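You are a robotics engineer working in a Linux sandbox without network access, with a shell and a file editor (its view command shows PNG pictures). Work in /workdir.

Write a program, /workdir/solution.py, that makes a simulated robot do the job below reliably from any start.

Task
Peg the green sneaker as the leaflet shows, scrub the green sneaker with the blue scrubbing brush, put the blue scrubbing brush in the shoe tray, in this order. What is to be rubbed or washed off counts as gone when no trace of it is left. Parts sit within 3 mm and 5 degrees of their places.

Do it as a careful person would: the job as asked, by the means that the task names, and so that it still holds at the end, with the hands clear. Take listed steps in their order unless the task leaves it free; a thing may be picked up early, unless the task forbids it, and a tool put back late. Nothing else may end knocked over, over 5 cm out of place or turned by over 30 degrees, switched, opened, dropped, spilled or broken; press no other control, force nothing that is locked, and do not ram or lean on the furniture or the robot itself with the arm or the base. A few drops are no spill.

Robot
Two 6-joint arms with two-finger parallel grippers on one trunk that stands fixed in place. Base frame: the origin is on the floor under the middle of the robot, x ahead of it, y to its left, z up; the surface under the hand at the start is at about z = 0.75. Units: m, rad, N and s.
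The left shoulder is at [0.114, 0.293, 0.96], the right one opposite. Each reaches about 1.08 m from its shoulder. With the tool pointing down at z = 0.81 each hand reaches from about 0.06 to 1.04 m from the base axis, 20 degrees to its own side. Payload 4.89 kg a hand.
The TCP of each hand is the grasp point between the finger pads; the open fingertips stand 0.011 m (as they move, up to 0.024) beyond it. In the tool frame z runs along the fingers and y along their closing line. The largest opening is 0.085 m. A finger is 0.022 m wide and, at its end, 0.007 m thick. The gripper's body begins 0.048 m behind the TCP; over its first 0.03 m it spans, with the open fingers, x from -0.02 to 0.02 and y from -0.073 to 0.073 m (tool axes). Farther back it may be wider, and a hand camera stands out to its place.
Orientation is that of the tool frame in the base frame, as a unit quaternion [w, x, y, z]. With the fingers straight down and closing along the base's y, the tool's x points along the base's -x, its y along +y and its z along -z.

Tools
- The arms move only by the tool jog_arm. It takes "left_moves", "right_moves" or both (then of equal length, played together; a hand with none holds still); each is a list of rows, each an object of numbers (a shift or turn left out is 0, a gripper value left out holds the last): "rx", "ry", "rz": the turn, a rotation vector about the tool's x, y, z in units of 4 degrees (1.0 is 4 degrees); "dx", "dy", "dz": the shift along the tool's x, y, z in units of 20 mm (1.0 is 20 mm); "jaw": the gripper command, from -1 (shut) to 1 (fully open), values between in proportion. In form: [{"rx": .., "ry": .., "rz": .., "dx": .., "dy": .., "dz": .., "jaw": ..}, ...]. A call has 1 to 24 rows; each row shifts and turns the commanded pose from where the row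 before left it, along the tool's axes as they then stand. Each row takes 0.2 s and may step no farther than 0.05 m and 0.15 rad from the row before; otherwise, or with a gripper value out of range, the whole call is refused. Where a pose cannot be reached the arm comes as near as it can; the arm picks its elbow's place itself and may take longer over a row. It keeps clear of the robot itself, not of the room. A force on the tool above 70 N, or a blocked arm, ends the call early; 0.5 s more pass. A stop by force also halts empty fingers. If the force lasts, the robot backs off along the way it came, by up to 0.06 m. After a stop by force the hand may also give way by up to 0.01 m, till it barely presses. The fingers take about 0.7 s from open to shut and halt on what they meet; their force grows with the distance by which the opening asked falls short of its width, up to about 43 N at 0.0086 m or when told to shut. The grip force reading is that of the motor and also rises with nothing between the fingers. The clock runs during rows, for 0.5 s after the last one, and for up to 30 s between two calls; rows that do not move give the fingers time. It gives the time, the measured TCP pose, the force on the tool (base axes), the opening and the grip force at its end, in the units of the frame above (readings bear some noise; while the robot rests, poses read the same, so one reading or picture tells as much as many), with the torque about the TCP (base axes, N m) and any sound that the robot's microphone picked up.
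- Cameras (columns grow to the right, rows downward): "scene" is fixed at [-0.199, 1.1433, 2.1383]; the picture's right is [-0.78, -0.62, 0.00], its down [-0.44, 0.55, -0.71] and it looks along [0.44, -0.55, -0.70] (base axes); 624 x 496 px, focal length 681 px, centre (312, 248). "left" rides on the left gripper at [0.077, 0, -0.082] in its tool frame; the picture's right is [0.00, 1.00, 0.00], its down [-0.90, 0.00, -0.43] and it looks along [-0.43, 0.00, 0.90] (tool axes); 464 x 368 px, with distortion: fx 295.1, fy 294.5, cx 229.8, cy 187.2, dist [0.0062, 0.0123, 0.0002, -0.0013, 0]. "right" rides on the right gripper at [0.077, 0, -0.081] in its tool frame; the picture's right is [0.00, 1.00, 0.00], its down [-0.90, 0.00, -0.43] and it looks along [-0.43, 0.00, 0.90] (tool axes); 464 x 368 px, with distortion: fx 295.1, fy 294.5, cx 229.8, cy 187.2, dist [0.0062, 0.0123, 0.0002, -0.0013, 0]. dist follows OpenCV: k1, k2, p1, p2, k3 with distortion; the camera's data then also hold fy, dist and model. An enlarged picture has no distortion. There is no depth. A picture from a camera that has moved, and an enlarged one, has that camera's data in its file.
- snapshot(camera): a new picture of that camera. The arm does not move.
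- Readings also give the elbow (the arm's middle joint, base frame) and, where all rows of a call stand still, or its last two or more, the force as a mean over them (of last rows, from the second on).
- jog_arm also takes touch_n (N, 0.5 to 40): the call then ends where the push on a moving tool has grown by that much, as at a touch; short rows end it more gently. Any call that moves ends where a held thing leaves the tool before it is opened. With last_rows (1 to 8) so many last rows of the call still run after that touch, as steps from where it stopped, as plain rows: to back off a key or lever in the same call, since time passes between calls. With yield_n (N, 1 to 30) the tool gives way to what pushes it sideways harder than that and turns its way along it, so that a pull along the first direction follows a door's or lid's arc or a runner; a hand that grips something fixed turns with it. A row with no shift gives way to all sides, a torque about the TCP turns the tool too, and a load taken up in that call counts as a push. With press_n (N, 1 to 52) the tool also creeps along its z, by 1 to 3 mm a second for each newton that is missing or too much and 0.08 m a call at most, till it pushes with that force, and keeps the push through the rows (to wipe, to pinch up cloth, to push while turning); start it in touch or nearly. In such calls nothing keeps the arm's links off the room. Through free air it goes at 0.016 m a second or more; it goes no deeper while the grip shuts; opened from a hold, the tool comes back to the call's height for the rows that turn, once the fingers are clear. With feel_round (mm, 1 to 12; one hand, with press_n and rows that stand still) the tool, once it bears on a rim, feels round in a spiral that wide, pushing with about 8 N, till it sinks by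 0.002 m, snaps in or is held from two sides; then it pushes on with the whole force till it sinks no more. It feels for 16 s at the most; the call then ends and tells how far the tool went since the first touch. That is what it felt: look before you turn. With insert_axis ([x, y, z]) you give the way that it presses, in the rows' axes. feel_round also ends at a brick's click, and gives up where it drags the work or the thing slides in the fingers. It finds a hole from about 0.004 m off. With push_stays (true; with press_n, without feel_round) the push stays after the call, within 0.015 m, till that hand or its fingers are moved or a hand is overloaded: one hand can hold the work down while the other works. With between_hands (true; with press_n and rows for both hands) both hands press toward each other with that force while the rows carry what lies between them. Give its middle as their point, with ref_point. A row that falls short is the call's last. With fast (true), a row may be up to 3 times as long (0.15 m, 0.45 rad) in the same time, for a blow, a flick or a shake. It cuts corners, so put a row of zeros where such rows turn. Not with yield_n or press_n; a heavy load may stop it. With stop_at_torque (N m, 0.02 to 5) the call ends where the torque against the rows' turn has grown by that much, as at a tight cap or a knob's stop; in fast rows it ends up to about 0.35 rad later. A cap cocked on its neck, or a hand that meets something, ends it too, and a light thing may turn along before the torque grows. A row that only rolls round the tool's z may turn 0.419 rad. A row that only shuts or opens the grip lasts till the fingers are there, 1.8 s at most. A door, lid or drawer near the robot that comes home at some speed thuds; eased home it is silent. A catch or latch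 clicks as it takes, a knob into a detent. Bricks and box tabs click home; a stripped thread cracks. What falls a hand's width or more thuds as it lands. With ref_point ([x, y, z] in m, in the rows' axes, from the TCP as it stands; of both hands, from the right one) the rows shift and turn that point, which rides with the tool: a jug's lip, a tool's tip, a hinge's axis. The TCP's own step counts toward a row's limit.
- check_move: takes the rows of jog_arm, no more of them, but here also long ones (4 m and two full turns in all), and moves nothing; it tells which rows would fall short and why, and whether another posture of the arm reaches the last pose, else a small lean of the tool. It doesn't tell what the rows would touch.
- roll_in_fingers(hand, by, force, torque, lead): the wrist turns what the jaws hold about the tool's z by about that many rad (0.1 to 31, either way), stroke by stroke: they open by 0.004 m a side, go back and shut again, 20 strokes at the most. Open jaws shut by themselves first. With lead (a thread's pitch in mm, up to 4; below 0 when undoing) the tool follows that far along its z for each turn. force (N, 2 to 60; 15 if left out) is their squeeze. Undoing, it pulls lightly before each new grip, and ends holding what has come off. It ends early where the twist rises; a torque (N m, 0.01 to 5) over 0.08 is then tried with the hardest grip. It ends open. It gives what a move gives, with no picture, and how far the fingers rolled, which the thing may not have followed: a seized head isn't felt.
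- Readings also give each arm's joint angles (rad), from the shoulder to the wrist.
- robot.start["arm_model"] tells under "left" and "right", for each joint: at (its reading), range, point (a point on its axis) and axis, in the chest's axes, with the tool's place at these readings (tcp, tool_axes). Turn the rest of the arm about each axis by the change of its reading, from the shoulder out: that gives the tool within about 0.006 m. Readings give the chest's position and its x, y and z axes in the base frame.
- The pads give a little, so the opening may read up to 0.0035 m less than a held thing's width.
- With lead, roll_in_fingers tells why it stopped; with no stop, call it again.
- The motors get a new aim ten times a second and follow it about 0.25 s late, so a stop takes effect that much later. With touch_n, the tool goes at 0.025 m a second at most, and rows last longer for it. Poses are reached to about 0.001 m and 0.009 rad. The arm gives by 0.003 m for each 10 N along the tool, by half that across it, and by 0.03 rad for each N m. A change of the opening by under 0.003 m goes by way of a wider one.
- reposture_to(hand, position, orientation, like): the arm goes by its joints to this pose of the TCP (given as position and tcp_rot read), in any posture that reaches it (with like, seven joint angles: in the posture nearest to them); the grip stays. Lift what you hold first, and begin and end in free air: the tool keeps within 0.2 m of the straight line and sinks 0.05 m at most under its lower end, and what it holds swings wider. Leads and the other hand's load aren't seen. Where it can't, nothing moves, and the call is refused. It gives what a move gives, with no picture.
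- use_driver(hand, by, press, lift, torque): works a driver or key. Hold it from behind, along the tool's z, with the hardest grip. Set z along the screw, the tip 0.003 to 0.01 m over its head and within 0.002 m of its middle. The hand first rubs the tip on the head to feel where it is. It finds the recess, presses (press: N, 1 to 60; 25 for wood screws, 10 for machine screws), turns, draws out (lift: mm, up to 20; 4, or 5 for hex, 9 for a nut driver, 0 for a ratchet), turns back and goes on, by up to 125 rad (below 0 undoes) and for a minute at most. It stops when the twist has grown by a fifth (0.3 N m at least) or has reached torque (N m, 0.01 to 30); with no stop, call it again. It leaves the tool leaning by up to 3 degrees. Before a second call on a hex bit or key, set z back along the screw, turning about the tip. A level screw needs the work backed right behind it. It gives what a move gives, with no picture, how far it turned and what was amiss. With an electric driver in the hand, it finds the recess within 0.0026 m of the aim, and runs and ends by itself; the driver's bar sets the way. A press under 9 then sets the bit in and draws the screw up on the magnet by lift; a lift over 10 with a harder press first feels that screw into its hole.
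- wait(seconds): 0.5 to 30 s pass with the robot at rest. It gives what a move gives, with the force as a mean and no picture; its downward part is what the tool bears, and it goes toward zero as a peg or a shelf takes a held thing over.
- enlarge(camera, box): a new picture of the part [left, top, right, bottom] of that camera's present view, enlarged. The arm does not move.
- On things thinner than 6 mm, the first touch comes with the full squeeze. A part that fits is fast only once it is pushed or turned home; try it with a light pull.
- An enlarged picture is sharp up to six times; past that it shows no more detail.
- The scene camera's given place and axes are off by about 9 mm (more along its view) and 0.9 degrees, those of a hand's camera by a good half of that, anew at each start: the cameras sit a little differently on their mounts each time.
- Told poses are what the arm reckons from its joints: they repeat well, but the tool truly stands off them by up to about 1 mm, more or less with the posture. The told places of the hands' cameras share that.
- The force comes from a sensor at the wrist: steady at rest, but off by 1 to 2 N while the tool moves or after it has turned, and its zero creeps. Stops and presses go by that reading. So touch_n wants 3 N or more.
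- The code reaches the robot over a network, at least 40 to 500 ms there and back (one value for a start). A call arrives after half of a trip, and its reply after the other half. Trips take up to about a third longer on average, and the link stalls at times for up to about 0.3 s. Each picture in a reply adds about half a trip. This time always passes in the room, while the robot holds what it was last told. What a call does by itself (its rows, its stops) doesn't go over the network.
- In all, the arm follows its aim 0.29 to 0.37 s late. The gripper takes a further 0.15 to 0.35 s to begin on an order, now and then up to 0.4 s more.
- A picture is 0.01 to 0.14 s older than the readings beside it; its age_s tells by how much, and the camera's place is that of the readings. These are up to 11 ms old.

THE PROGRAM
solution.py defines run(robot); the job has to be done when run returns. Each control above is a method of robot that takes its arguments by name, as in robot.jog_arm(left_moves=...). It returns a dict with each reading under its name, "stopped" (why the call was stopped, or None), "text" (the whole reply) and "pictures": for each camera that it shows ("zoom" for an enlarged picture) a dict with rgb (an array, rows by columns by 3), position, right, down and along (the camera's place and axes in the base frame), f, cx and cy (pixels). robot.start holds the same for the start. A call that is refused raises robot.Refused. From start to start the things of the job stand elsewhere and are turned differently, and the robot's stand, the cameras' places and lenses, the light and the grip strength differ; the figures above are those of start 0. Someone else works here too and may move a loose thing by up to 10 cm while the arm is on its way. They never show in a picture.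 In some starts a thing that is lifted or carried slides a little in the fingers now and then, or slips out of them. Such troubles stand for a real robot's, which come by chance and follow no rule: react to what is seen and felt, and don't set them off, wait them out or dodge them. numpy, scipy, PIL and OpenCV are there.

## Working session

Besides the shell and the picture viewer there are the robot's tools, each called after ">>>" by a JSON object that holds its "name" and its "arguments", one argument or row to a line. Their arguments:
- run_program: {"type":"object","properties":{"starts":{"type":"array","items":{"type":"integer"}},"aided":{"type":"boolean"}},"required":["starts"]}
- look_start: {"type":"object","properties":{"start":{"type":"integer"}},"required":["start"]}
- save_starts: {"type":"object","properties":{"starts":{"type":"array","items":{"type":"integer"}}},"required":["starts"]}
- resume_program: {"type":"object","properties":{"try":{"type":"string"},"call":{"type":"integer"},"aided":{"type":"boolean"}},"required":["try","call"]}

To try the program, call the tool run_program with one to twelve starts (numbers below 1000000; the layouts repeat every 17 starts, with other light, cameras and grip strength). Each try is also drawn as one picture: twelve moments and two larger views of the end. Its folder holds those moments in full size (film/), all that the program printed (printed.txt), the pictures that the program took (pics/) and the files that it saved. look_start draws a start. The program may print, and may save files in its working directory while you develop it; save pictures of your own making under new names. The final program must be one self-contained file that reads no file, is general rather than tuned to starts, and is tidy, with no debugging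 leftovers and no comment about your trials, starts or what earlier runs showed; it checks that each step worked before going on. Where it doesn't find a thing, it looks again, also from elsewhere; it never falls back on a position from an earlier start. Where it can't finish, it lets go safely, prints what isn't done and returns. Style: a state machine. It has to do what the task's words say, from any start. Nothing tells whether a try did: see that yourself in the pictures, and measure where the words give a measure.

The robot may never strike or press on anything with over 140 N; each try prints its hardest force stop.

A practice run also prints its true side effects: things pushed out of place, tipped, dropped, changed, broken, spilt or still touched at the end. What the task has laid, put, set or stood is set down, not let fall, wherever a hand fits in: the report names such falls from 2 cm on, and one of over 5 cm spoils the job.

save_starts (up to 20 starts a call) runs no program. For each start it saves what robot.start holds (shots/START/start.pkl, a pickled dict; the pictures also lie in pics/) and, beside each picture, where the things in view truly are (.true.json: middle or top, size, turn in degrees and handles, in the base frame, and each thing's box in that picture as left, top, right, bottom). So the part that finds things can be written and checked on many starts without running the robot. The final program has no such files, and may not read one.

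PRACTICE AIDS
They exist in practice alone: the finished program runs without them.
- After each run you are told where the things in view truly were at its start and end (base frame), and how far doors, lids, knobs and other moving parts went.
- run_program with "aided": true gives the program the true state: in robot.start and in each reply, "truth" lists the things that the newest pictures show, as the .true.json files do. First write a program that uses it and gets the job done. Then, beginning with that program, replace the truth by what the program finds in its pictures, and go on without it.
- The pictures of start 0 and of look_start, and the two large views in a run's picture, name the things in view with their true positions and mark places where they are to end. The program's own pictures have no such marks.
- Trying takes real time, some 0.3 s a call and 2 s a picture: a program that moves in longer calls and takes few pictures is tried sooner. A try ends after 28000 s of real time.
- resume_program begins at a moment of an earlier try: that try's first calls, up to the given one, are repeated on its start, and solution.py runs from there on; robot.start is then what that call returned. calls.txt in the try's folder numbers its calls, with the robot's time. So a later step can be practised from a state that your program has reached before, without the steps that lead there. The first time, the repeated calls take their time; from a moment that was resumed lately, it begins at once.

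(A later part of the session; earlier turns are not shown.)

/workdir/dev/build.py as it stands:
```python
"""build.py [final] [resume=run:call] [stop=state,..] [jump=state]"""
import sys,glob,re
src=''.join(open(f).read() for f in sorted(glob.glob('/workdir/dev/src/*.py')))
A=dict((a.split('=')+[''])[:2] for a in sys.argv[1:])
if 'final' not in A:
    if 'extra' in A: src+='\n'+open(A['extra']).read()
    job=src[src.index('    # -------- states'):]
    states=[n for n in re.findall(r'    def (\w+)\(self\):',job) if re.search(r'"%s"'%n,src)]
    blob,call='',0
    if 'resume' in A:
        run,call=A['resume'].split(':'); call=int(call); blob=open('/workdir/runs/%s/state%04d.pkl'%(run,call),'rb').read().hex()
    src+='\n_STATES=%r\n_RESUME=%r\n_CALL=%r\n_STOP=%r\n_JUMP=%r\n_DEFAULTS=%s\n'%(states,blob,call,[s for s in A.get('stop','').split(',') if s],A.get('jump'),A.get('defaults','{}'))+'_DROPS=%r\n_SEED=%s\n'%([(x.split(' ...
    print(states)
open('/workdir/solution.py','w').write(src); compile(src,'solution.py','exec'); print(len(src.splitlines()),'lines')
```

```bash
cd /workdir/dev; wc -l src/*.py hook.py build.py; cat src/e_job.py
```

```text
  103 src/a_head.py
  138 src/b_shapes.py
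  252 src/c_vision.py
  191 src/d_hand.py
  636 src/e_job.py
  109 hook.py
   14 build.py
 1443 total
# ---------------------------------------------------------------- the job

# Where on the table to look first.
TRAY_AREA, CRADLE_AREA = shift(650, 420, 800), shift(610, 70, 760)
RACK_AREA, BRUSH_AREA = shift(820, 170, 770), shift(570, -420, 760)
SHOULDER = shift(114, 293, 960)
LEFT_HOME, RIGHT_HOME = shift(520, 330, 1080) @ down(), shift(430, -560, 1080) @ down()

# Viewpoints: place, distance, heading, lean, roll.
LEFT_TOUR = [(TRAY_AREA, 460, 0, -5), (TRAY_AREA, 300, 70, 10), (TRAY_AREA, 290, 0, 22),
             (TRAY_AREA, 300, -70, 10), (RACK_AREA, 300, -80, 0, 12), (RACK_AREA, 300, 0, 15),
             (shift(700, 200, 760), 500, 0, -5)]
RIGHT_TOUR = [(BRUSH_AREA, 480, 0, 0), (BRUSH_AREA, 330, 60, 10), (BRUSH_AREA, 310, 0, 22),
              (BRUSH_AREA, 350, -60, 10), (BRUSH_AREA, 400, 0, -10)]
# Further looks for a thing that isn't seen: shift in x and y, distance as a multiple, heading, lean.
SWEEP = [(0, 0, 1, 0, -5), (-60, 0, 1.2, -30, 0), (0, -130, 1, 0, 0), (0, 130, 1, 0, 0),
         (100, 0, 1, 0, 8), (-130, 0, 1, 0, -10)]

# The leaflet's places in the cradle's frame.
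BAR_PLACES = [shift(x, 0, 4) @ turn(z=90) for x in (51, -100)]
SNEAKER_PLACE = shift(0, -2.8, 22)
PEG_PLACES = {name: shift(x, y, SOCKET_TOP) for name, (x, y) in SOCKETS.items()}
BAR_REST = shift(-45, 10, 4) @ turn(z=90)      # where a bar can lie between the pins
BRUSH_REST = shift(330, -60)                   # where both hands reach the brush, beyond the cradle's end
# The way round the sneaker to each socket: a point to pass, the side from which to come, and the
# turn that keeps the wrist and the camera on that side.
PEG_ROUTES = {"heel": ((-185, 130), (-9, 0), 0), "toe": ((180, 65), (9, 0), 180), "lace": ((45, 125), (5, 8), 220)}

# The tool's pose in the frame of the thing that it holds.
BAR_GRIP = shift(z=25) @ down()
SNEAKER_GRIP = shift(71, -44, 65) @ turn(x=2) @ down(-4)
SNEAKER_HELD = shift(71, -48.4, 71) @ turn(x=5, y=-1.4) @ down(-4)   # once it has settled between the pads
HANDLE_GRIP = shift(10, 0, 25) @ down(180)
HEAD_GRIP = shift(BRUSH_HEAD, 0, 27) @ down(180, 17) @ shift(z=-15)
HANDOVER = shift(20, -330, 1000) @ turn(x=110) @ down()   # its x counts from the cradle's

# A lane is a row of stations of the brush on the sneaker: x, y, height, lean toward the toe and
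# toward the laces, and how far the head's middle lies heelward of the station. The brush rubs to and
# fro as it goes, and so many times more at the end. Strokes toward the toe would swing the sneaker's
# forefoot on its bar, so there the brush is only pulled, toward the heel.
Lane = namedtuple("Lane", "stations rubs", defaults=[0])
LANES = {
    "heel": [Lane([(-30, -42, 94, -12, 0, 0), (-55, -42, 89, -7, 0, 0), (-100, -42, 83, -10, 0, 0),
                   (-115, -44, 79, -17, 0, -3), (-128, -44, 74, -29, 0, -8)], 4)],
    "forefoot": 3 * [
        Lane([(119, -40, 93, 28, 3, -14), (119, -40, 93, 28, 3, 8), (105, -40, 99, 19, 3, 8),
              (85, -42, 104, 8, 2, 8), (60, -42, 108, 0, 1, 8), (35, -42, 106, -7, 1, 8), (5, -42, 101, -13, 0, 8)]),
        Lane([(119, -37, 92, 28, 6, -14), (119, -37, 92, 28, 7, 8), (95, -31, 98, 12, 14, 8),
              (60, -28, 101, 2, 14, 8), (25, -22, 100, -5, 12, 8), (0, -12, 95, -5, 10, 8)])],
    "side": [Lane([(-5, -10, 94, -5, 10, 0), (-30, -8, 91, -5, 6, 0), (-70, -12, 88, -7, 2, 0)], 1)],
    "groove": [Lane([(-45, -22, 89, -7, -8, 0), (-95, -22, 82, -11, -8, 0), (-118, -22, 76, -20, -8, 0)], 7)],
    "collar": [Lane([(-75, 29, 87, -6, 0, 0), (-85, 30, 86, -8, 0, 0), (-105, 30, 80, -19, 0, 0),
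                     (-120, 30, 74, -30, 0, 0), (-126, 29, 69, -38, 0, -2)], 4)]}
SCRUB_FORCE, STROKE = 3.0, 9.0

STEPS = ["pegging the sneaker", "scrubbing the sneaker", "putting the brush in the tray"]
# Where to go on after a setback that leaves the hands empty; other states are simply tried again.
EMPTY_HANDED = {
    "take_bar": "check_bars", "set_bar": "check_bars", "retrieve_bar": "check_bars",
    "check_sneaker": "retrieve_sneaker", "take_sneaker": "check_sneaker", "lay_sneaker": "retrieve_sneaker",
    "take_peg": "check_pegs", "set_peg": "check_pegs", "retrieve_peg": "check_pegs", "stand_peg": "retrieve_peg",
    **dict.fromkeys(["take_brush", "hand_over", "scrub", "inspect", "stow", "check_tray"], "retrieve_brush")}
MOST_VISITS, MOST_SETBACKS = 12, 5   # of one state


def peg_grip(height, lean):
    """The grip whose fingertips lie on a peg's axis, at a height over its shoulder."""
    return shift(z=height) @ down(0, lean) @ shift(z=-24)


def facing(tool):
    """Of a grip and its half turn, the one that keeps the wrist near the middle of its range."""
    return tool if -135 < heading_of(tool) < 45 else tool @ turn(z=180)


class Job:
    """The state machine. Each state does one step, checks it and names the next state."""

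    def __init__(self, robot):
        self.whereabouts = []                # the last entry is where to look for a thing that is lost
        self.left = Hand(robot, "left", LEFT_HOME, self.whereabouts)
        self.right = Hand(robot, "right", RIGHT_HOME, self.whereabouts)
        self.troubles = (Setback, robot.Refused)
        # The last known poses of the things.
        self.cradle, self.sneaker, self.tray = CRADLE_AREA, TRAY_AREA, TRAY_AREA
        self.bar, self.peg, self.brush = RACK_AREA, RACK_AREA, BRUSH_AREA
        self.rack = RACK_AREA                # where the last peg was taken from
        self.spares = []                     # the bars or pegs that were left in the rack
        self.grip = None                     # the tool's pose in the frame of what it holds
        self.filled, self.place = [], None   # the places done and the one in work
        self.taken = 0                       # how many of the places should be done by now
        self.allowance = np.zeros(2)         # for the sneaker's shift as it is set down
        self.lanes = sum(LANES.values(), [])
        self.undone = list(STEPS)
        self.visits, self.setbacks = Counter(), Counter()

    # -------- finding and seating

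    def find(self, hand, shape, near, distance, span=150, wanted=lambda pose: True, count=5):
        """Look, from one viewpoint after another, for things of a shape. Returns them and the view."""
        for x, y, farther, heading, lean in SWEEP:
            target = shift(x, y) @ near
            view = hand.look_at(target, distance * farther, heading, lean)
            found = [pose for pose in detect(view, shape, target, span, count) if wanted(pose)]
            if found:
                return found, view
        raise Setback("what was looked for wasn't seen")

    def find_fallen(self, hand, shapes, distance):
        """Look from two sides for a thing that may lie askew. Returns its shape, its pose and the views."""
        near = self.whereabouts[-1]

        def likeliest(fits, need):
            fits = [(shape, pose, share) for shape, pose, share in fits if share >= need * shape.need
                    and tilt_of(pose) < (30 if shape is PEG else 50) and self.is_astray(pose)]
            return sorted(fits, key=lambda entry: apart(entry[1], near) / 400 - entry[2])

        for x, y, farther, heading, lean in SWEEP:
            target = shift(x, y) @ at_height(near, TABLE + 20)
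            view = hand.look_at(target, distance * farther, heading, lean)
            roughs = likeliest(detect_askew(view, shapes, target, 150), 0.75)[:8]
            if roughs:
                views = [view, hand.look_at(roughs[0][1], distance, heading - 75, 15)]
                fits = [(shape, *fit(views, shape, pose, ASKEW, 12)) for shape, pose, _ in roughs]
                for shape, pose, _ in likeliest(fits, 1):
                    if pose[2, 3] > TABLE - (24 if shape is BRUSH_DOWN else 6):
                        return shape, pose, views
        raise Setback("what has fallen wasn't seen")

    def find_cradle(self):
        (self.cradle, *_), view = self.find(self.left, CRADLE, self.cradle, 350)
        return view

    def follow_cradle(self, view):
        self.cradle = next(iter(detect(view, CRADLE, self.cradle, 120)), self.cradle)

    def find_sneaker(self, on_bars):
        shape = SNEAKER._replace(base=TABLE + 22) if on_bars else SNEAKER
        (sneaker, *_), view = self.find(self.left, shape, at_height(self.sneaker, 830), 320, 180)
        return sneaker, view

    def find_tray(self):
        (self.tray, *_), view = self.find(self.left, TRAY, at_height(self.tray, 760), 400)
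        return view

    def is_loose(self, pose):
        return all(apart(pose, self.cradle @ place) > 12 for place in self.filled)

    def is_astray(self, pose):
        """Whether a pose is neither that of a part in its place nor that of the fence."""
        x, y = (inv(self.cradle) @ pose)[:2, 3]
        on_fence = abs(x) < 134 and abs(y + 95) < 12
        return self.is_loose(pose) and not on_fence and all(apart(pose, spare) > 12 for spare in self.spares)

    def take_fallen(self, state, body, grips, least, most):
        """Of some grips and openings in the order of their merit, use one with room; at each try another."""
        hand = self.left
        pins = np.concatenate([apply(place, box((-55, 55), (0,), (12,))) for place in BAR_PLACES])
        lines = [line for line, _ in CRADLE.lines[:4]] + [FENCE[[3, 7]], *pins[:, None]]
        lines += [ring(x, y, SOCKET_TOP, 11) for x, y in SOCKETS.values()]
        lines += [apply(pose, body) for pose in self.filled + [inv(self.cradle) @ spare for spare in self.spares]]
        if self.tray is not TRAY_AREA:
            lines += [apply(inv(self.cradle) @ self.tray, line) for line, _ in TRAY.lines]
        if close_to(self.sneaker, self.cradle, 60, 20):
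            lines += [apply(SNEAKER_PLACE, line) for line in [SNEAKER_OUTLINE, *(line for line, _ in SNEAKER_LINES)]]
        points = apply(self.cradle, np.concatenate([resample(line, 5) for line in lines]))
        grip, opening = sorted(grips, key=lambda entry: -min(room(*entry, points), 3))[self.setbacks[state] % 4]
        hand.open(opening)
        hand.travel(shift(z=60) @ grip)
        hand.take(grip, 60, least, most, short=7)

    def hover_over(self, hand, shape, pose, grip_for, height, opening):
        """Bring the open hand over a thing and see it there once more. Returns its pose."""
        hand.open(opening)
        hand.travel(shift(z=height) @ grip_for(pose))
        seen, share = fit([hand.look()], shape, pose)
        if share < shape.need or not close_to(seen, pose, 8, 10):
            raise Setback("the thing is no longer where it was seen")
        return seen

    def in_hand(self, shape, slack, slides=(0,), sinks=(0,), in_view=0.3):
        """See how the thing lies in the left hand's fingers, in which it may have slid or swung."""
        view, best, most = self.left.look(), None, 0.0
        for pitch in (0, -8, 8, -16, 16, -24, 24):
            for slide, sink in itertools.product(slides, sinks):
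                start = view.tool @ turn(y=pitch) @ inv(self.grip) @ shift(slide, 0, -sink)
                pose, share = fit([view], shape, start, slack, 5.0, in_view, spot(self.grip))
                if share > most + 0.03:
                    best, most = pose, share
            if most > 0.75:
                break
        if most < 0.45:
            raise Setback("what the hand holds isn't seen in it")
        self.grip = inv(best) @ view.tool
        return best

    def seat(self, goal, depth):
        """Lower a part, which goes on by a depth, and push it home."""
        hand = self.left
        above = shift(z=depth + 9) @ goal
        downward = {"insert_axis": (-goal[2, :3]).tolist()}
        hand.move(above, step=10)
        hand.touch(shift(z=-8) @ goal, 5)
        if depth / 2 < hand.pose[2, 3] - goal[2, 3] < depth + 6:
            hand.press([{}] * 4, 12, feel_round=4, **downward)
        if hand.pose[2, 3] - goal[2, 3] > depth / 2:
            hand.move(above, step=10)
            raise Setback("the part doesn't go home")
        hand.press([{}] * 6, 12, **downward)

    # -------- states: the bars

    def survey(self):
        self.right.park()
        self.left.calibrate(LEFT_TOUR)
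        self.find_cradle()
        self.left.correct_height(self.cradle[2, 3] - TABLE)
        return "check_bars"

    def check_bars(self):
        view = self.find_cradle()
        self.filled, self.place = [], None
        for place in BAR_PLACES[::-1]:
            pose, share = fit([view], BAR, self.cradle @ place)
            if share >= BAR.need and close_to(pose, self.cradle @ place, 2.5, 2):
                self.filled.append(place)
            else:
                self.place = place
        if self.place is None:
            self.filled, self.taken = [], 0
            return "check_sneaker"
        return "retrieve_bar" if len(self.filled) < self.taken else "take_bar"

    def take_bar(self):
        """Grip a bar by its middle; one that lies too near the pegs for that is first drawn out."""
        hand = self.left
        bars, view = self.find(hand, BAR, self.bar, 320, wanted=self.is_loose)
        bar, *self.spares = sorted(bars, key=lambda pose: pose[0, 3])
        pegs = [(inv(bar) @ peg)[:2, 3] for peg in detect(view, PEG, bar, 130, 6)]
        beside = sorted((peg for peg in pegs if abs(peg[0]) < 100 and abs(peg[1]) < 72), key=norm)
        offset = np.eye(4)
        if beside:
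            along, away = beside[0][0], -np.sign(beside[0][1])
            offset = shift(along - np.copysign(32.5, along), 2.5 * away, 11)
        bar = self.hover_over(hand, BAR, bar, lambda pose: facing(pose @ offset @ BAR_GRIP), 75, 40)
        bar = level(bar, BAR.base)
        hand.take(facing(bar @ offset @ BAR_GRIP), 40, 26, 33, short=2.5)
        self.grip, self.taken, self.bar = inv(bar) @ hand.aim, len(self.filled) + 1, RACK_AREA
        if beside:
            hand.move(bar @ shift(0, 40 * away, 4) @ self.grip, step=8)
            hand.touch(shift(z=-5) @ hand.aim)
            hand.release(44)
            self.taken = len(self.filled)
            return "take_bar"
        self.grip = BAR_GRIP
        hand.move(shift(z=20) @ hand.aim, step=10)
        return "set_bar"

    def set_bar(self):
        hand, place = self.left, self.cradle @ self.place
        hand.travel(place @ shift(4, 0, 43) @ self.grip, 822, step=30)
        self.in_hand(BAR, (10, 1, 4, 1, 6, 1), (0, -8, 8), (0, 6))
        self.seat(place @ self.grip, 12)
        hand.release(44)
        return "check_bars"

    def retrieve_bar(self):
        """Lay a fallen bar on the cradle's floor, unless it is back in the rack; tip it if it is on its edge."""
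        hand, rest = self.left, self.cradle @ BAR_REST
        shape, bar, _ = self.find_fallen(hand, (BAR, BAR_ON_EDGE), 330)
        if shape is BAR and bar[2, 3] < TABLE + 7 and (inv(self.cradle) @ bar)[1, 3] > 140:
< truncated lines 281-335 >
...e(0, int(abs(swing)) + 1, 100)]
            if not close_to(self.sneaker, place, 80, 30):
                way.append(place @ shift(-150, 14, 66))
            way += [place @ shift(0, 12, 60), place @ shift(0, 4, 20)]
        for self.sneaker in way:
            hand.move(self.sneaker @ self.grip, step=22 if self.sneaker[2, 3] > TABLE + 60 else 9)
            self.in_hand(SNEAKER, (2.5, 1.5, 4, 2, 12, 3), in_view=0.07)
        self.sneaker = place
        hand.move(place @ shift(z=10) @ self.grip, step=8)
        if hand.touch(shift(z=-8) @ place @ self.grip, 7) > 16:
            raise Setback("the sneaker met something over the bars")
        hand.release(OPEN, 60)
        return "check_sneaker"

    # -------- states: the pegs

    def check_pegs(self):
        view = self.left.look_at(self.cradle @ shift(z=60), 330, -10, 15)
        self.follow_cradle(view)
        self.filled, self.place = [], None
        for name, place in reversed(PEG_PLACES.items()):
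            pose, share = fit([view], PEG, self.cradle @ place, (5, 5, 5, 2, 2, 0.01), in_view=0.2)
            if share >= 0.35 and norm((pose - self.cradle @ place)[:3, 3]) < 4:
                self.filled.append(place)
            else:
                self.place = name
        if self.place is not None:
            return "retrieve_peg" if len(self.filled) < self.taken else "take_peg"
        self.mark_done(STEPS[0])
        return "take_brush" if STEPS[2] in self.undone else "done"

    def take_peg(self):
        hand = self.left
        pegs, _ = self.find(hand, PEG, RACK_AREA @ shift(50), 330, 180, wanted=self.is_loose, count=6)
        *self.spares, peg = sorted(pegs, key=lambda pose: apart(pose, SHOULDER))
        heading = turn(z=np.degrees(np.arctan2(*(peg - SHOULDER)[1::-1, 3])))
        for lean in (8, 14, 20, 26):
            self.grip = peg_grip(46 if self.place == "lace" else 34, lean)
            if hand.reaches(*(shift(15, 0, z) @ spot(peg) @ heading @ self.grip for z in (55, 0))):
                break

        def grip_for(pose):
            return shift(*pose[:2, 3], PEG.base) @ heading @ self.grip

        hand.take(grip_for(self.hover_over(hand, PEG, peg, grip_for, 68, 36)), 42, 18, 25)
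        self.rack, self.taken = hand.aim @ inv(self.grip), len(self.filled) + 1
        hand.move(shift(z=26) @ hand.aim, step=8)
        hand.move(shift(-50, 0, 22) @ hand.aim, step=25)
        return "set_peg"

    def set_peg(self):
        """Carry the peg low, round the sneaker, to its socket."""
        hand, (by, aside, side) = self.left, PEG_ROUTES[self.place]
        place = self.cradle @ PEG_PLACES[self.place] @ turn(z=side)
        beside = self.cradle @ shift(*aside, 48) @ inv(self.cradle) @ place
        if apart(hand.aim, place) > 40:
            passing = spot(self.cradle @ shift(*by, SOCKET_TOP + 48)) @ turn(z=yaw_of(self.rack))
            hand.move(passing @ self.grip, step=30)
        hand.move(beside @ self.grip, step=30)
        self.peg_in_hand()
        hand.move(beside @ self.grip, step=10)
        self.seat(place @ self.grip, 18.5)
        if apart(self.peg_in_hand(), place) > 5:
            hand.move(shift(z=40) @ hand.aim, step=8)
            self.find_cradle()
            raise Setback("the peg is beside its socket")
        hand.release(30, 75)
        return "check_pegs"

    def retrieve_peg(self):
        """Take up a fallen peg. Unless it stands on its pin, lay it in the tray, pin away from the robot."""
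        hand = self.left
        self.find_tray()
        shape, peg, views = self.find_fallen(hand, (PEG, LYING_PEG), 300)
        if shape is PEG:
            self.grip = peg_grip(46, 8)
            grips = [(peg @ turn(z=heading) @ self.grip, 34) for heading in (0, -45, 45, -90, 90)]
            self.take_fallen("retrieve_peg", PEG_BODY, grips, 18, 25)
            hand.move(shift(z=48) @ hand.aim, step=10)
            return "set_peg"
        rest = shift(*self.tray[:2, 3], TABLE + 4) @ turn(z=-45)
        peg = unrolled(peg, 11)
        peg = max(peg, peg @ turn(z=180), key=lambda pose: pin_contrast(views, pose))
        if close_to(peg, rest, 50, 12):
            self.peg = level(peg, TABLE + 4)
            return "stand_peg"
        # Against a wall it can only be gripped by its ends, beside the pin.
        across = [(shift(x, 0, 26.5) @ down(), 36) for x in (0, -14, 14, -26, 26)]
        by_ends = [(shift(z=11) @ turn(x=20 * side) @ shift(0, 17.5 * side, 11) @ down(90), 80) for side in (1, -1)]
        grips = [(facing(peg @ grip), opening) for grip, opening in across[:1] + by_ends + across[1:]]
        grips += [(grip @ turn(z=180), opening) for grip, opening in grips if abs(heading_of(grip)) > 35]
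        self.take_fallen("retrieve_peg", PEG_BODY, grips, 18, 74)
        hand.set_down(rest @ inv(peg) @ hand.aim, 935)
        return "retrieve_peg"

    def stand_peg(self):
        """Grip the lying peg aslant; half a turn of the wrist stands it up, to go back into the rack."""
        hand, self.grip = self.left, peg_grip(32, 45)

        def grip_for(pose):
            return level(pose, TABLE + 4) @ PEG_LYING_DOWN @ turn(z=180) @ self.grip

        hand.take(grip_for(self.hover_over(hand, LYING_PEG, self.peg, grip_for, 60, 40)), 25, 18, 25)
        hand.move(shift(z=90) @ hand.aim, step=15)
        hand.move(hand.aim @ turn(z=90), hand.aim @ turn(z=180), step=30)
        hand.travel(shift(-45, 0, 48) @ self.rack @ self.grip, 890, step=25)
        self.peg_in_hand()
        self.seat(self.rack @ self.grip, 18.5)
        hand.open(34)
        hand.move(hand.aim @ shift(z=-50), step=15)
        self.taken = len(self.filled)
        return "take_peg"

    def peg_in_hand(self):
        return self.in_hand(PEG, (1.5, 0.7, 12, 0.7, 1.5, 0.01), sinks=(0, 8, 16))

    # -------- states: the brush

    def take_brush(self):
        """The right hand takes the brush, which lies with its bristles up, by the handle."""
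        hand = self.right
        self.whereabouts.append(self.brush)
        self.find_tray()
        if not hand.calibrated:
            hand.calibrate(RIGHT_TOUR)
        (brush, *_), _ = self.find(hand, BRUSH_UP, self.brush, 360, 200)
        brush = self.hover_over(hand, BRUSH_UP, brush, lambda pose: level(pose, TABLE) @ HANDLE_GRIP, 110, 45)
        self.brush = level(brush, TABLE)
        hand.take(self.brush @ HANDLE_GRIP, 35, 14, 27)
        return "hand_over"

    def hand_over(self):
        """The right hand turns the brush over and the left takes it by the head."""
        left, right = self.left, self.right
        meeting = shift(self.cradle[0, 3]) @ HANDOVER
        if right.aim[2, 3] < CLEAR:
            right.move(shift(z=40) @ right.aim, step=15)
            right.travel(spot(meeting) @ down(), step=30)
        right.move(meeting, step=35)
        brush = right.aim @ inv(HANDLE_GRIP) @ FLIP
        left.open(70)
        left.move(shift(600, 0, 1100) @ down(), brush @ HEAD_GRIP @ shift(z=-100))
        view = left.look()
        starts = [brush @ shift(10, 0, 24) @ turn(y=pitch) @ shift(slide - 10, 0, -24)
                  for slide in (0, -12, 12) for pitch in (0, -12, 12)]
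        brush, share = max((fit([view], BRUSH_DOWN, start, (10, 3, 2, 3, 6, 2)) for start in starts),
                           key=lambda entry: entry[1])
        if share < 0.5:
            raise Setback("the brush isn't seen in the right hand")
        left.move(brush @ HEAD_GRIP @ shift(z=-30), step=20)
        if left.touch(brush @ HEAD_GRIP, 4) > 5:
            raise Setback("the fingers met something before the brush")
        left.grip(42, 52)
        self.grip, left.put_back_at = HEAD_GRIP, self.place_in_tray() @ HEAD_GRIP
        right.open(50)
        right.move(right.aim @ shift(z=-70), step=25)
        left.move(shift(600, -50, 1030) @ down(), step=30)
        right.park()
        return "scrub"

    def retrieve_brush(self):
        """Take up a fallen brush; if the hand that needs it can't reach it, lay it where both can."""
        self.right.park()
        self.left.park()
        finder = self.left if self.whereabouts[-1][1, 3] > self.cradle[1, 3] - 200 else self.right
        shape, brush, views = self.find_fallen(finder, (BRUSH_UP, BRUSH_DOWN), 380)
        if shape is BRUSH_DOWN:
            brush = brush @ shift(z=18)
        up = bristles_up(views, brush)
        hand, grip = (self.right, brush @ HANDLE_GRIP) if up else (self.left, brush @ shift(z=-18) @ HEAD_GRIP)
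        if hand is not finder:
            finder.park()
        if not hand.reaches(*hand.way_to(grip)):
            grip = facing(brush @ HANDLE_GRIP)
            finder.open(45)
            finder.travel(shift(z=80) @ grip)
            finder.take(grip, 35, 14, 27, short=8)
            finder.set_down(self.cradle @ BRUSH_REST @ shift(z=0 if up else 16) @ inv(brush) @ finder.aim)
            return "retrieve_brush"
        hand.open(45 if up else 70)
        hand.travel(shift(z=80) @ grip)
        hand.take(grip, 35, *((14, 27) if up else (42, 52)), short=8)
        if up:
            return "hand_over"
        self.grip, hand.put_back_at = HEAD_GRIP, self.place_in_tray() @ HEAD_GRIP
        return "scrub" if STEPS[1] in self.undone else "stow"

    def scrub(self):
        hand, (seen, _) = self.left, self.find_sneaker(on_bars=True)
        if not close_to(seen, self.sneaker, 3, 2):
            self.sneaker = seen
        while self.lanes:
            stations, rubs = self.lanes[0]
            hand.travel(self.on_sneaker(stations[0], lift=25), 935, step=35, within=15)
            self.brush_in_hand()
            hand.move(self.on_sneaker(stations[0], lift=9), step=15)
            if hand.touch(self.on_sneaker(stations[0], lift=-14), 3, 3) < 1:
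                raise Setback("the bristles met nothing")
            if rubs:
                stops = [stations[0]] * 4 + list(resample(stations, 3)) + [stations[-1]] * 4 * rubs
                poses = list(map(self.on_sneaker, stops, itertools.cycle((0, STROKE, 0, -STROKE))))
            else:
                poses = [self.on_sneaker(stop) for stop in [stations[0], *resample(stations, 13)]]
            stopped = hand.press(rows_along(poses, 45, 8), SCRUB_FORCE)
            hand.move(hand.aim @ shift(z=-25), step=20)
            if stopped:
                raise Setback(stopped)
            self.lanes.pop(0)
        return "inspect"

    def inspect(self):
        """Look at both ends of the sneaker, past the brush's handle, for what is left of the suds."""
        hand, heading = self.left, yaw_of(self.sneaker) + 90
        views = []
        for (x, y, aside), roll in itertools.product(((-85, -3, -80), (70, -25, 80)), (-18, 15)):
            target = self.sneaker @ shift(x, y, 85)
            hand.travel(hand.viewpoint(target, 240, heading, 0, roll) @ shift(y=aside))
            views.append(hand.look_closely(target))
        sneaker, share = fit(views, SNEAKER, self.sneaker, in_view=0.2)
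        if share < SNEAKER.need:
            raise Setback("the sneaker is no longer where it was")
        self.sneaker = sneaker
        self.lanes = [lane for name, suds in suds_left(views, sneaker).items() if suds > 1 for lane in LANES[name]]
        if not self.lanes:
            self.mark_done(STEPS[1])
        elif self.visits["inspect"] > 3:
            self.lanes = []
        return "scrub" if self.lanes else "stow"

    def stow(self):
        """Lay the brush in the middle of the tray."""
        self.find_tray()
        hand, place = self.left, self.place_in_tray()
        hand.travel(shift(z=50) @ place @ self.grip, step=30)
        self.brush_in_hand()
        hand.set_down(place @ self.grip, 0)
        return "check_tray"

    def check_tray(self):
        view, place = self.find_tray(), self.place_in_tray()
        brush = next(iter(detect(view, BRUSH_DOWN, place, 100)), None)
        if brush is None or not close_to(brush, place, 35, 20):
            raise Setback("the brush isn't seen in the tray")
        self.mark_done(STEPS[2])
        return "check_sneaker"

    def on_sneaker(self, station, stroke=0.0, lift=0.0):
        """The tool's pose that puts the bristles on a station. The brush is let settle by a few degrees."""
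        x, y, z, toeward, laceward, off = station
        head = level(self.sneaker, TABLE + 22) @ shift(x, y, z) @ turn(y=toeward) @ turn(x=-laceward) @ turn(z=-90)
        settled = turn(y=-np.clip(untwist(inv(HEAD_GRIP) @ self.grip)[4], -8, 8))
        return head @ shift(-BRUSH_HEAD, -stroke - off, lift) @ self.grip @ settled

    def brush_in_hand(self):
        return self.in_hand(BRUSH_DOWN, (8, 1, 3, 2, 6, 3), (0, -8, 8, -16, 16), (0, 6))

    def place_in_tray(self):
        return shift(*self.tray[:2, 3], TABLE + 4) @ turn(z=wrap(yaw_of(self.tray), 180, 180))

    # -------- running

    def mark_done(self, step):
        self.undone = [other for other in self.undone if other != step]

    def put_back(self):
        """Set down whatever the hands hold where it is safe."""
        for hand, other in itertools.permutations((self.right, self.left)):
            if hand.holding:
                with contextlib.suppress(*self.troubles):
                    other.park()
                    hand.set_down(hand.put_back_at)
                self.taken = len(self.filled)

    def recover(self, state):
        """After a setback: try again with what is held, then put it back; lift empty hands clear."""
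        for hand in (self.right, self.left):
            with contextlib.suppress(*self.troubles):
                hand.jog([{}])
        if state.startswith(("take", "retrieve", "stand")) or self.setbacks[state] % 2 == 0:
            self.put_back()
        if self.left.holding or self.right.holding:
            return "scrub" if state == "hand_over" and self.left.holding else state
        for hand in (self.right, self.left):
            if hand.pose[2, 3] < CLEAR:
                with contextlib.suppress(*self.troubles):
                    hand.move(shift(z=40) @ hand.aim, step=15)
        return EMPTY_HANDED.get(state, state)

    def run(self):
        state = "survey"
        while state != "done" and self.visits[state] < MOST_VISITS and self.setbacks[state] < MOST_SETBACKS:
            self.visits[state] += 1
            try:
                state = getattr(self, state)()
            except self.troubles as trouble:
                print(f"Setback in {state}: {trouble}")
                self.setbacks[state] += 1
                state = self.recover(state)
        self.put_back()
        for hand in (self.left, self.right):
            with contextlib.suppress(*self.troubles):
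                if hand.holding:
                    hand.lower(at_height(hand.aim, TABLE))
                hand.travel(hand.first_pose, within=np.inf)
        if state != "done" and not self.undone:
            self.undone = STEPS[:1]
        print("Not done: " + "; ".join(self.undone) if self.undone else "The job is done.")


def run(robot):
    Job(robot).run()
```

```bash
cd /workdir/dev; sed -n 278,338p src/e_job.py; cat src/d_hand.py
```

```text
        hand.set_down(rest @ self.grip, 860)
        if on_edge:
            hand.open(44)
            hand.move(at_height(hand.aim, TABLE + 50), step=10)
            hand.touch(hand.aim @ shift(y=-34), 10)
            hand.move(shift(z=30) @ hand.aim, step=15)
        self.bar, self.taken = rest, len(self.filled)
        return "take_bar"

    # -------- states: the sneaker

    def check_sneaker(self):
        """See whether the sneaker lies on the bars as the leaflet shows."""
        on_bars, expected = apart(self.sneaker, self.cradle) < 60, inv(self.cradle) @ self.sneaker
        self.whereabouts.append(self.sneaker)
        self.sneaker, view = self.find_sneaker(on_bars)
        if on_bars:
            self.follow_cradle(view)
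        seen = inv(self.cradle) @ self.sneaker
        leeway = min(1.2 + 0.2 * self.visits["lay_sneaker"], 2.2) if self.lanes else 2.6
        if close_to(seen, SNEAKER_PLACE, leeway, 1.2 * leeway):
            return "check_pegs"
        if on_bars and apart(seen, expected) < 6:
            self.allowance = (self.allowance - (seen - expected)[:2, 3]) / 2
        return "take_sneaker"

    def retrieve_sneaker(self):
        self.filled = []
        _, self.sneaker, _ = self.find_fallen(self.left, (SNEAKER,), 400)
        return "take_sneaker"

    def take_sneaker(self):
        """Grip the forefoot, the only part that fits between the fingers."""
        hand = self.left
        seen = self.hover_over(hand, SNEAKER, self.sneaker, lambda pose: pose @ SNEAKER_GRIP, 110, OPEN)
        if apart(seen, self.sneaker) > 4:
            self.sneaker = seen
        hand.take(self.sneaker @ SNEAKER_GRIP, 60, 62, 80, short=8)
        self.grip = SNEAKER_HELD
        return "lay_sneaker"

    def lay_sneaker(self):
        """Swing the sneaker in line with the cradle, bring it in clear of the fence, and set it down."""
        hand, place = self.left, self.cradle @ SNEAKER_PLACE @ shift(*self.allowance)
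        way = [shift(z=12) @ self.sneaker]
        if not close_to(self.sneaker, place, 10, 5):
            swing = heading_of(place @ self.grip) - heading_of(hand.aim)
            way += [level(self.sneaker, TABLE + 85) @ turn(z=np.copysign(angle, swing))
                    for angle in range(0, int(abs(swing)) + 1, 100)]
            if not close_to(self.sneaker, place, 80, 30):
                way.append(place @ shift(-150, 14, 66))
            way += [place @ shift(0, 12, 60), place @ shift(0, 4, 20)]
        for self.sneaker in way:
            hand.move(self.sneaker @ self.grip, step=22 if self.sneaker[2, 3] > TABLE + 60 else 9)
            self.in_hand(SNEAKER, (2.5, 1.5, 4, 2, 12, 3), in_view=0.07)
        self.sneaker = place
        hand.move(place @ shift(z=10) @ self.grip, step=8)
        if hand.touch(shift(z=-8) @ place @ self.grip, 7) > 16:
            raise Setback("the sneaker met something over the bars")
        hand.release(OPEN, 60)
        return "check_sneaker"
# ---------------------------------------------------------------- moving

CLEAR = 950.0   # an empty hand passes over the things on the table at this height
OPEN = 85.0


class Setback(Exception):
    """A step didn't work out."""


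def heading_of(tool):
    return wrap(np.degrees(np.arctan2(-tool[0, 1], tool[1, 1])), 20)


def at_height(tool, z):
    return shift(z=z - tool[2, 3]) @ tool


def rows_along(poses, step, swing):
    """Rows of jog_arm that go straight from pose to pose."""
    rows = []
    for a, b in zip(poses, poses[1:]):
        way = untwist(inv(a) @ b)
        count = int(max(norm(way[:3]) / step, norm(way[3:]) / swing)) + 1
        for index in range(count):
            along = Rotation.from_rotvec(-way[3:] * index / count, degrees=True).apply(way[:3])
            values = np.r_[along / 20, way[3:] / 4] / count
            rows.append(dict(zip(("dx", "dy", "dz", "rx", "ry", "rz"), values.tolist())))
    return rows


def room(tool, opening, points):
    """How far the gripper and its camera stay from some points as they come in along the fingers."""
    local, half = apply(inv(tool), points), opening / 2
    local[:, 1] = abs(local[:, 1])
    parts = [((-11, half - 6), (11, half + 9, 22)), ((-16, 0), (16, half + 34, -19)),
             ((-38, 0), (38, 73, -48)), ((0, 0), (105, 35, -58))]
    return min(np.c_[low - local[:, :2], local - high].max(1).min() for low, high in parts)


class Hand:
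    """One arm with its gripper and camera."""

    def __init__(self, robot, side, home, whereabouts):
        self.robot, self.side, self.home, self.whereabouts = robot, side, home, whereabouts
        self.read(robot.start)
        self.aim = self.first_pose = self.pose
        self.mount = inv(self.pose) @ camera_pose(robot.start["pictures"][side])
        self.correction = np.eye(4)
        self.calibrated = False
        self.holding, self.put_back_at = False, None

    def read(self, reply):
        w, x, y, z = reply[self.side + "_tcp_rot"]
        self.pose = frame(Rotation.from_quat([x, y, z, w]).as_matrix(),
                          1000 * np.asarray(reply[self.side + "_position"]))
        self.gap = 1000 * reply[self.side + "_finger_gap"]
        self.force = norm(reply[self.side + "_contact_force"])

    def note_empty(self):
        self.holding = False
        self.whereabouts.append(self.pose)

    def jog(self, rows, **options):
        """Play rows as far as the arm reaches; returns why they were stopped, if they were."""
        for first in range(0, len(rows), 24):
            reply = self.robot.jog_arm(**{self.side + "_moves": rows[first:first + 24]}, **options)
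            self.read(reply)
            if self.holding and self.gap < 6:
                self.aim = self.pose
                self.note_empty()
                raise Setback(f"the {self.side} hand lost what it held")
            if reply["stopped"] or "out of reach" in reply["text"]:
                return reply["stopped"]
        return None

    def reaches(self, *goals):
        rows = rows_along([self.aim, *goals], 2000, 90)
        return "fall short" not in self.robot.check_move(**{self.side + "_moves": rows})["text"]

    def move(self, *goals, step=45.0, within=0.0):
        """Go through free air along straight lines; a corner just out of reach is cut."""
        for _ in range(len(goals) + 1):
            stopped = self.jog(rows_along([self.aim, *goals], step, 2 + step / 7.5))
            off = untwist(inv(goals[-1]) @ self.pose)
            if not stopped and norm(off[:3]) < 4 and norm(off[3:]) < 2.5:
                self.aim = goals[-1] @ twist(0.3 * off)
                return
            self.aim = self.pose
            if stopped or self.force > 14:
                raise Setback(stopped or f"something is in the {self.side} hand's way")
            misses = [norm((goal - self.pose)[:3, 3]) for goal in goals]
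            if min(misses) > 60:
                break
            goals = goals[np.argmin(misses) + 1:] or goals[-1:]
        if norm(off[:3]) > within:
            raise Setback(f"the {self.side} hand can't get where it has to")

    def way_to(self, goal, height=CLEAR):
        """The way up to a safe height, across, and down to a goal, turning within the wrist's range."""
        start, end = (at_height(pose, max(pose[2, 3], height)) for pose in (self.aim, goal))
        way = [start] if self.aim[2, 3] < height - 3 else []
        swing = heading_of(end) - heading_of(start)
        if abs(swing) > 150:
            way.append(shift(*(end - start)[:3, 3] / 2) @ spot(start) @ turn(z=swing / 2) @ inv(spot(start)) @ start)
        return way + ([end, goal] if goal[2, 3] < height - 3 else [goal])

    def travel(self, goal, height=CLEAR, **options):
        self.move(*self.way_to(goal, height), **options)

    def park(self):
        self.travel(self.home, within=np.inf)

    def touch(self, goal, force=4.0, step=5.0):
        """Go slowly till something is met; returns how far short of the goal that was."""
        self.jog(rows_along([self.aim, goal], step, 2), touch_n=force)
        self.aim = self.pose
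        return norm(self.pose[:3, 3] - goal[:3, 3])

    def press(self, rows, force, **options):
        stopped = self.jog(rows, press_n=force, **options)
        self.aim = self.pose
        return stopped

    def open(self, width):
        if self.holding:
            self.note_empty()
        self.jog([{"jaw": 2 * width / OPEN - 1}])

    def take(self, grip, height, least, most, short=4.0):
        """Come down on a thing from a height and grip it."""
        self.move(shift(z=height) @ grip, step=18)
        if self.touch(grip, 5) > short:
            raise Setback(f"the {self.side} hand met something on its way down")
        self.grip(least, most)

    def release(self, width, height=50.0):
        self.open(width)
        self.move(shift(z=height) @ self.aim, step=15, within=height)

    def lower(self, goal):
        """Lower what the hand holds till it stands, and let go."""
        self.touch(goal, 3.5, 4)
        self.release(min(self.gap + 14, OPEN))

    def set_down(self, goal, height=CLEAR):
        self.travel(shift(z=30) @ goal, height, step=25, within=20)
        self.lower(shift(z=-10) @ goal)

    def grip(self, least, most):
        """Shut the fingers on something of a known width."""
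        self.jog([{"jaw": -1.0}])
        width = self.gap
        if not least < width < most:
            self.open(min(OPEN, most + 8))
            raise Setback(f"the {self.side} hand shut to {width:.0f} mm, not on the thing")
        self.holding, self.put_back_at = True, self.pose

    def viewpoint(self, target, distance, heading=0.0, lean=0.0, roll=0.0):
        """The pose from which a place lies in the part of the picture that the fingers leave free."""
        tool = down(heading, lean, roll)
        sight = tool @ self.mount @ turn(x=12) @ shift(z=distance)
        return shift(*(target[:3, 3] - sight[:3, 3])) @ tool

    def look(self):
        picture = self.robot.snapshot(camera=self.side)["pictures"][self.side]
        return View(picture, self.correction, self.mount, self.gap)

    def look_closely(self, target):
        """An enlarged picture of what lies round a place."""
        view, half = self.look(), np.array([100, 80])
        middle = np.clip(view.project(target[:3, 3]), half, view.rgb.shape[1::-1] - half)
        reply = self.robot.enlarge(camera=self.side, box=np.r_[middle - half, middle + half].astype(int).tolist())
        return View(reply["pictures"]["zoom"], self.correction, self.mount, self.gap)

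    def look_at(self, target, *viewpoint):
        self.travel(self.viewpoint(target, *viewpoint), within=np.inf)
        return self.look()

    def calibrate(self, tour):
        """Learn how the camera sits on its mount from a tour of viewpoints."""
        self.correction, matches = calibrate([self.look_at(*stop) for stop in tour])
        if matches < 100:
            raise Setback(f"the {self.side} camera's pictures have too little in common")
        self.calibrated = True

    def correct_height(self, error):
        """The tour leaves the camera's place along the fingers in doubt; a known height settles it."""
        self.correction = inv(self.mount) @ shift(z=error) @ self.mount @ self.correction
```

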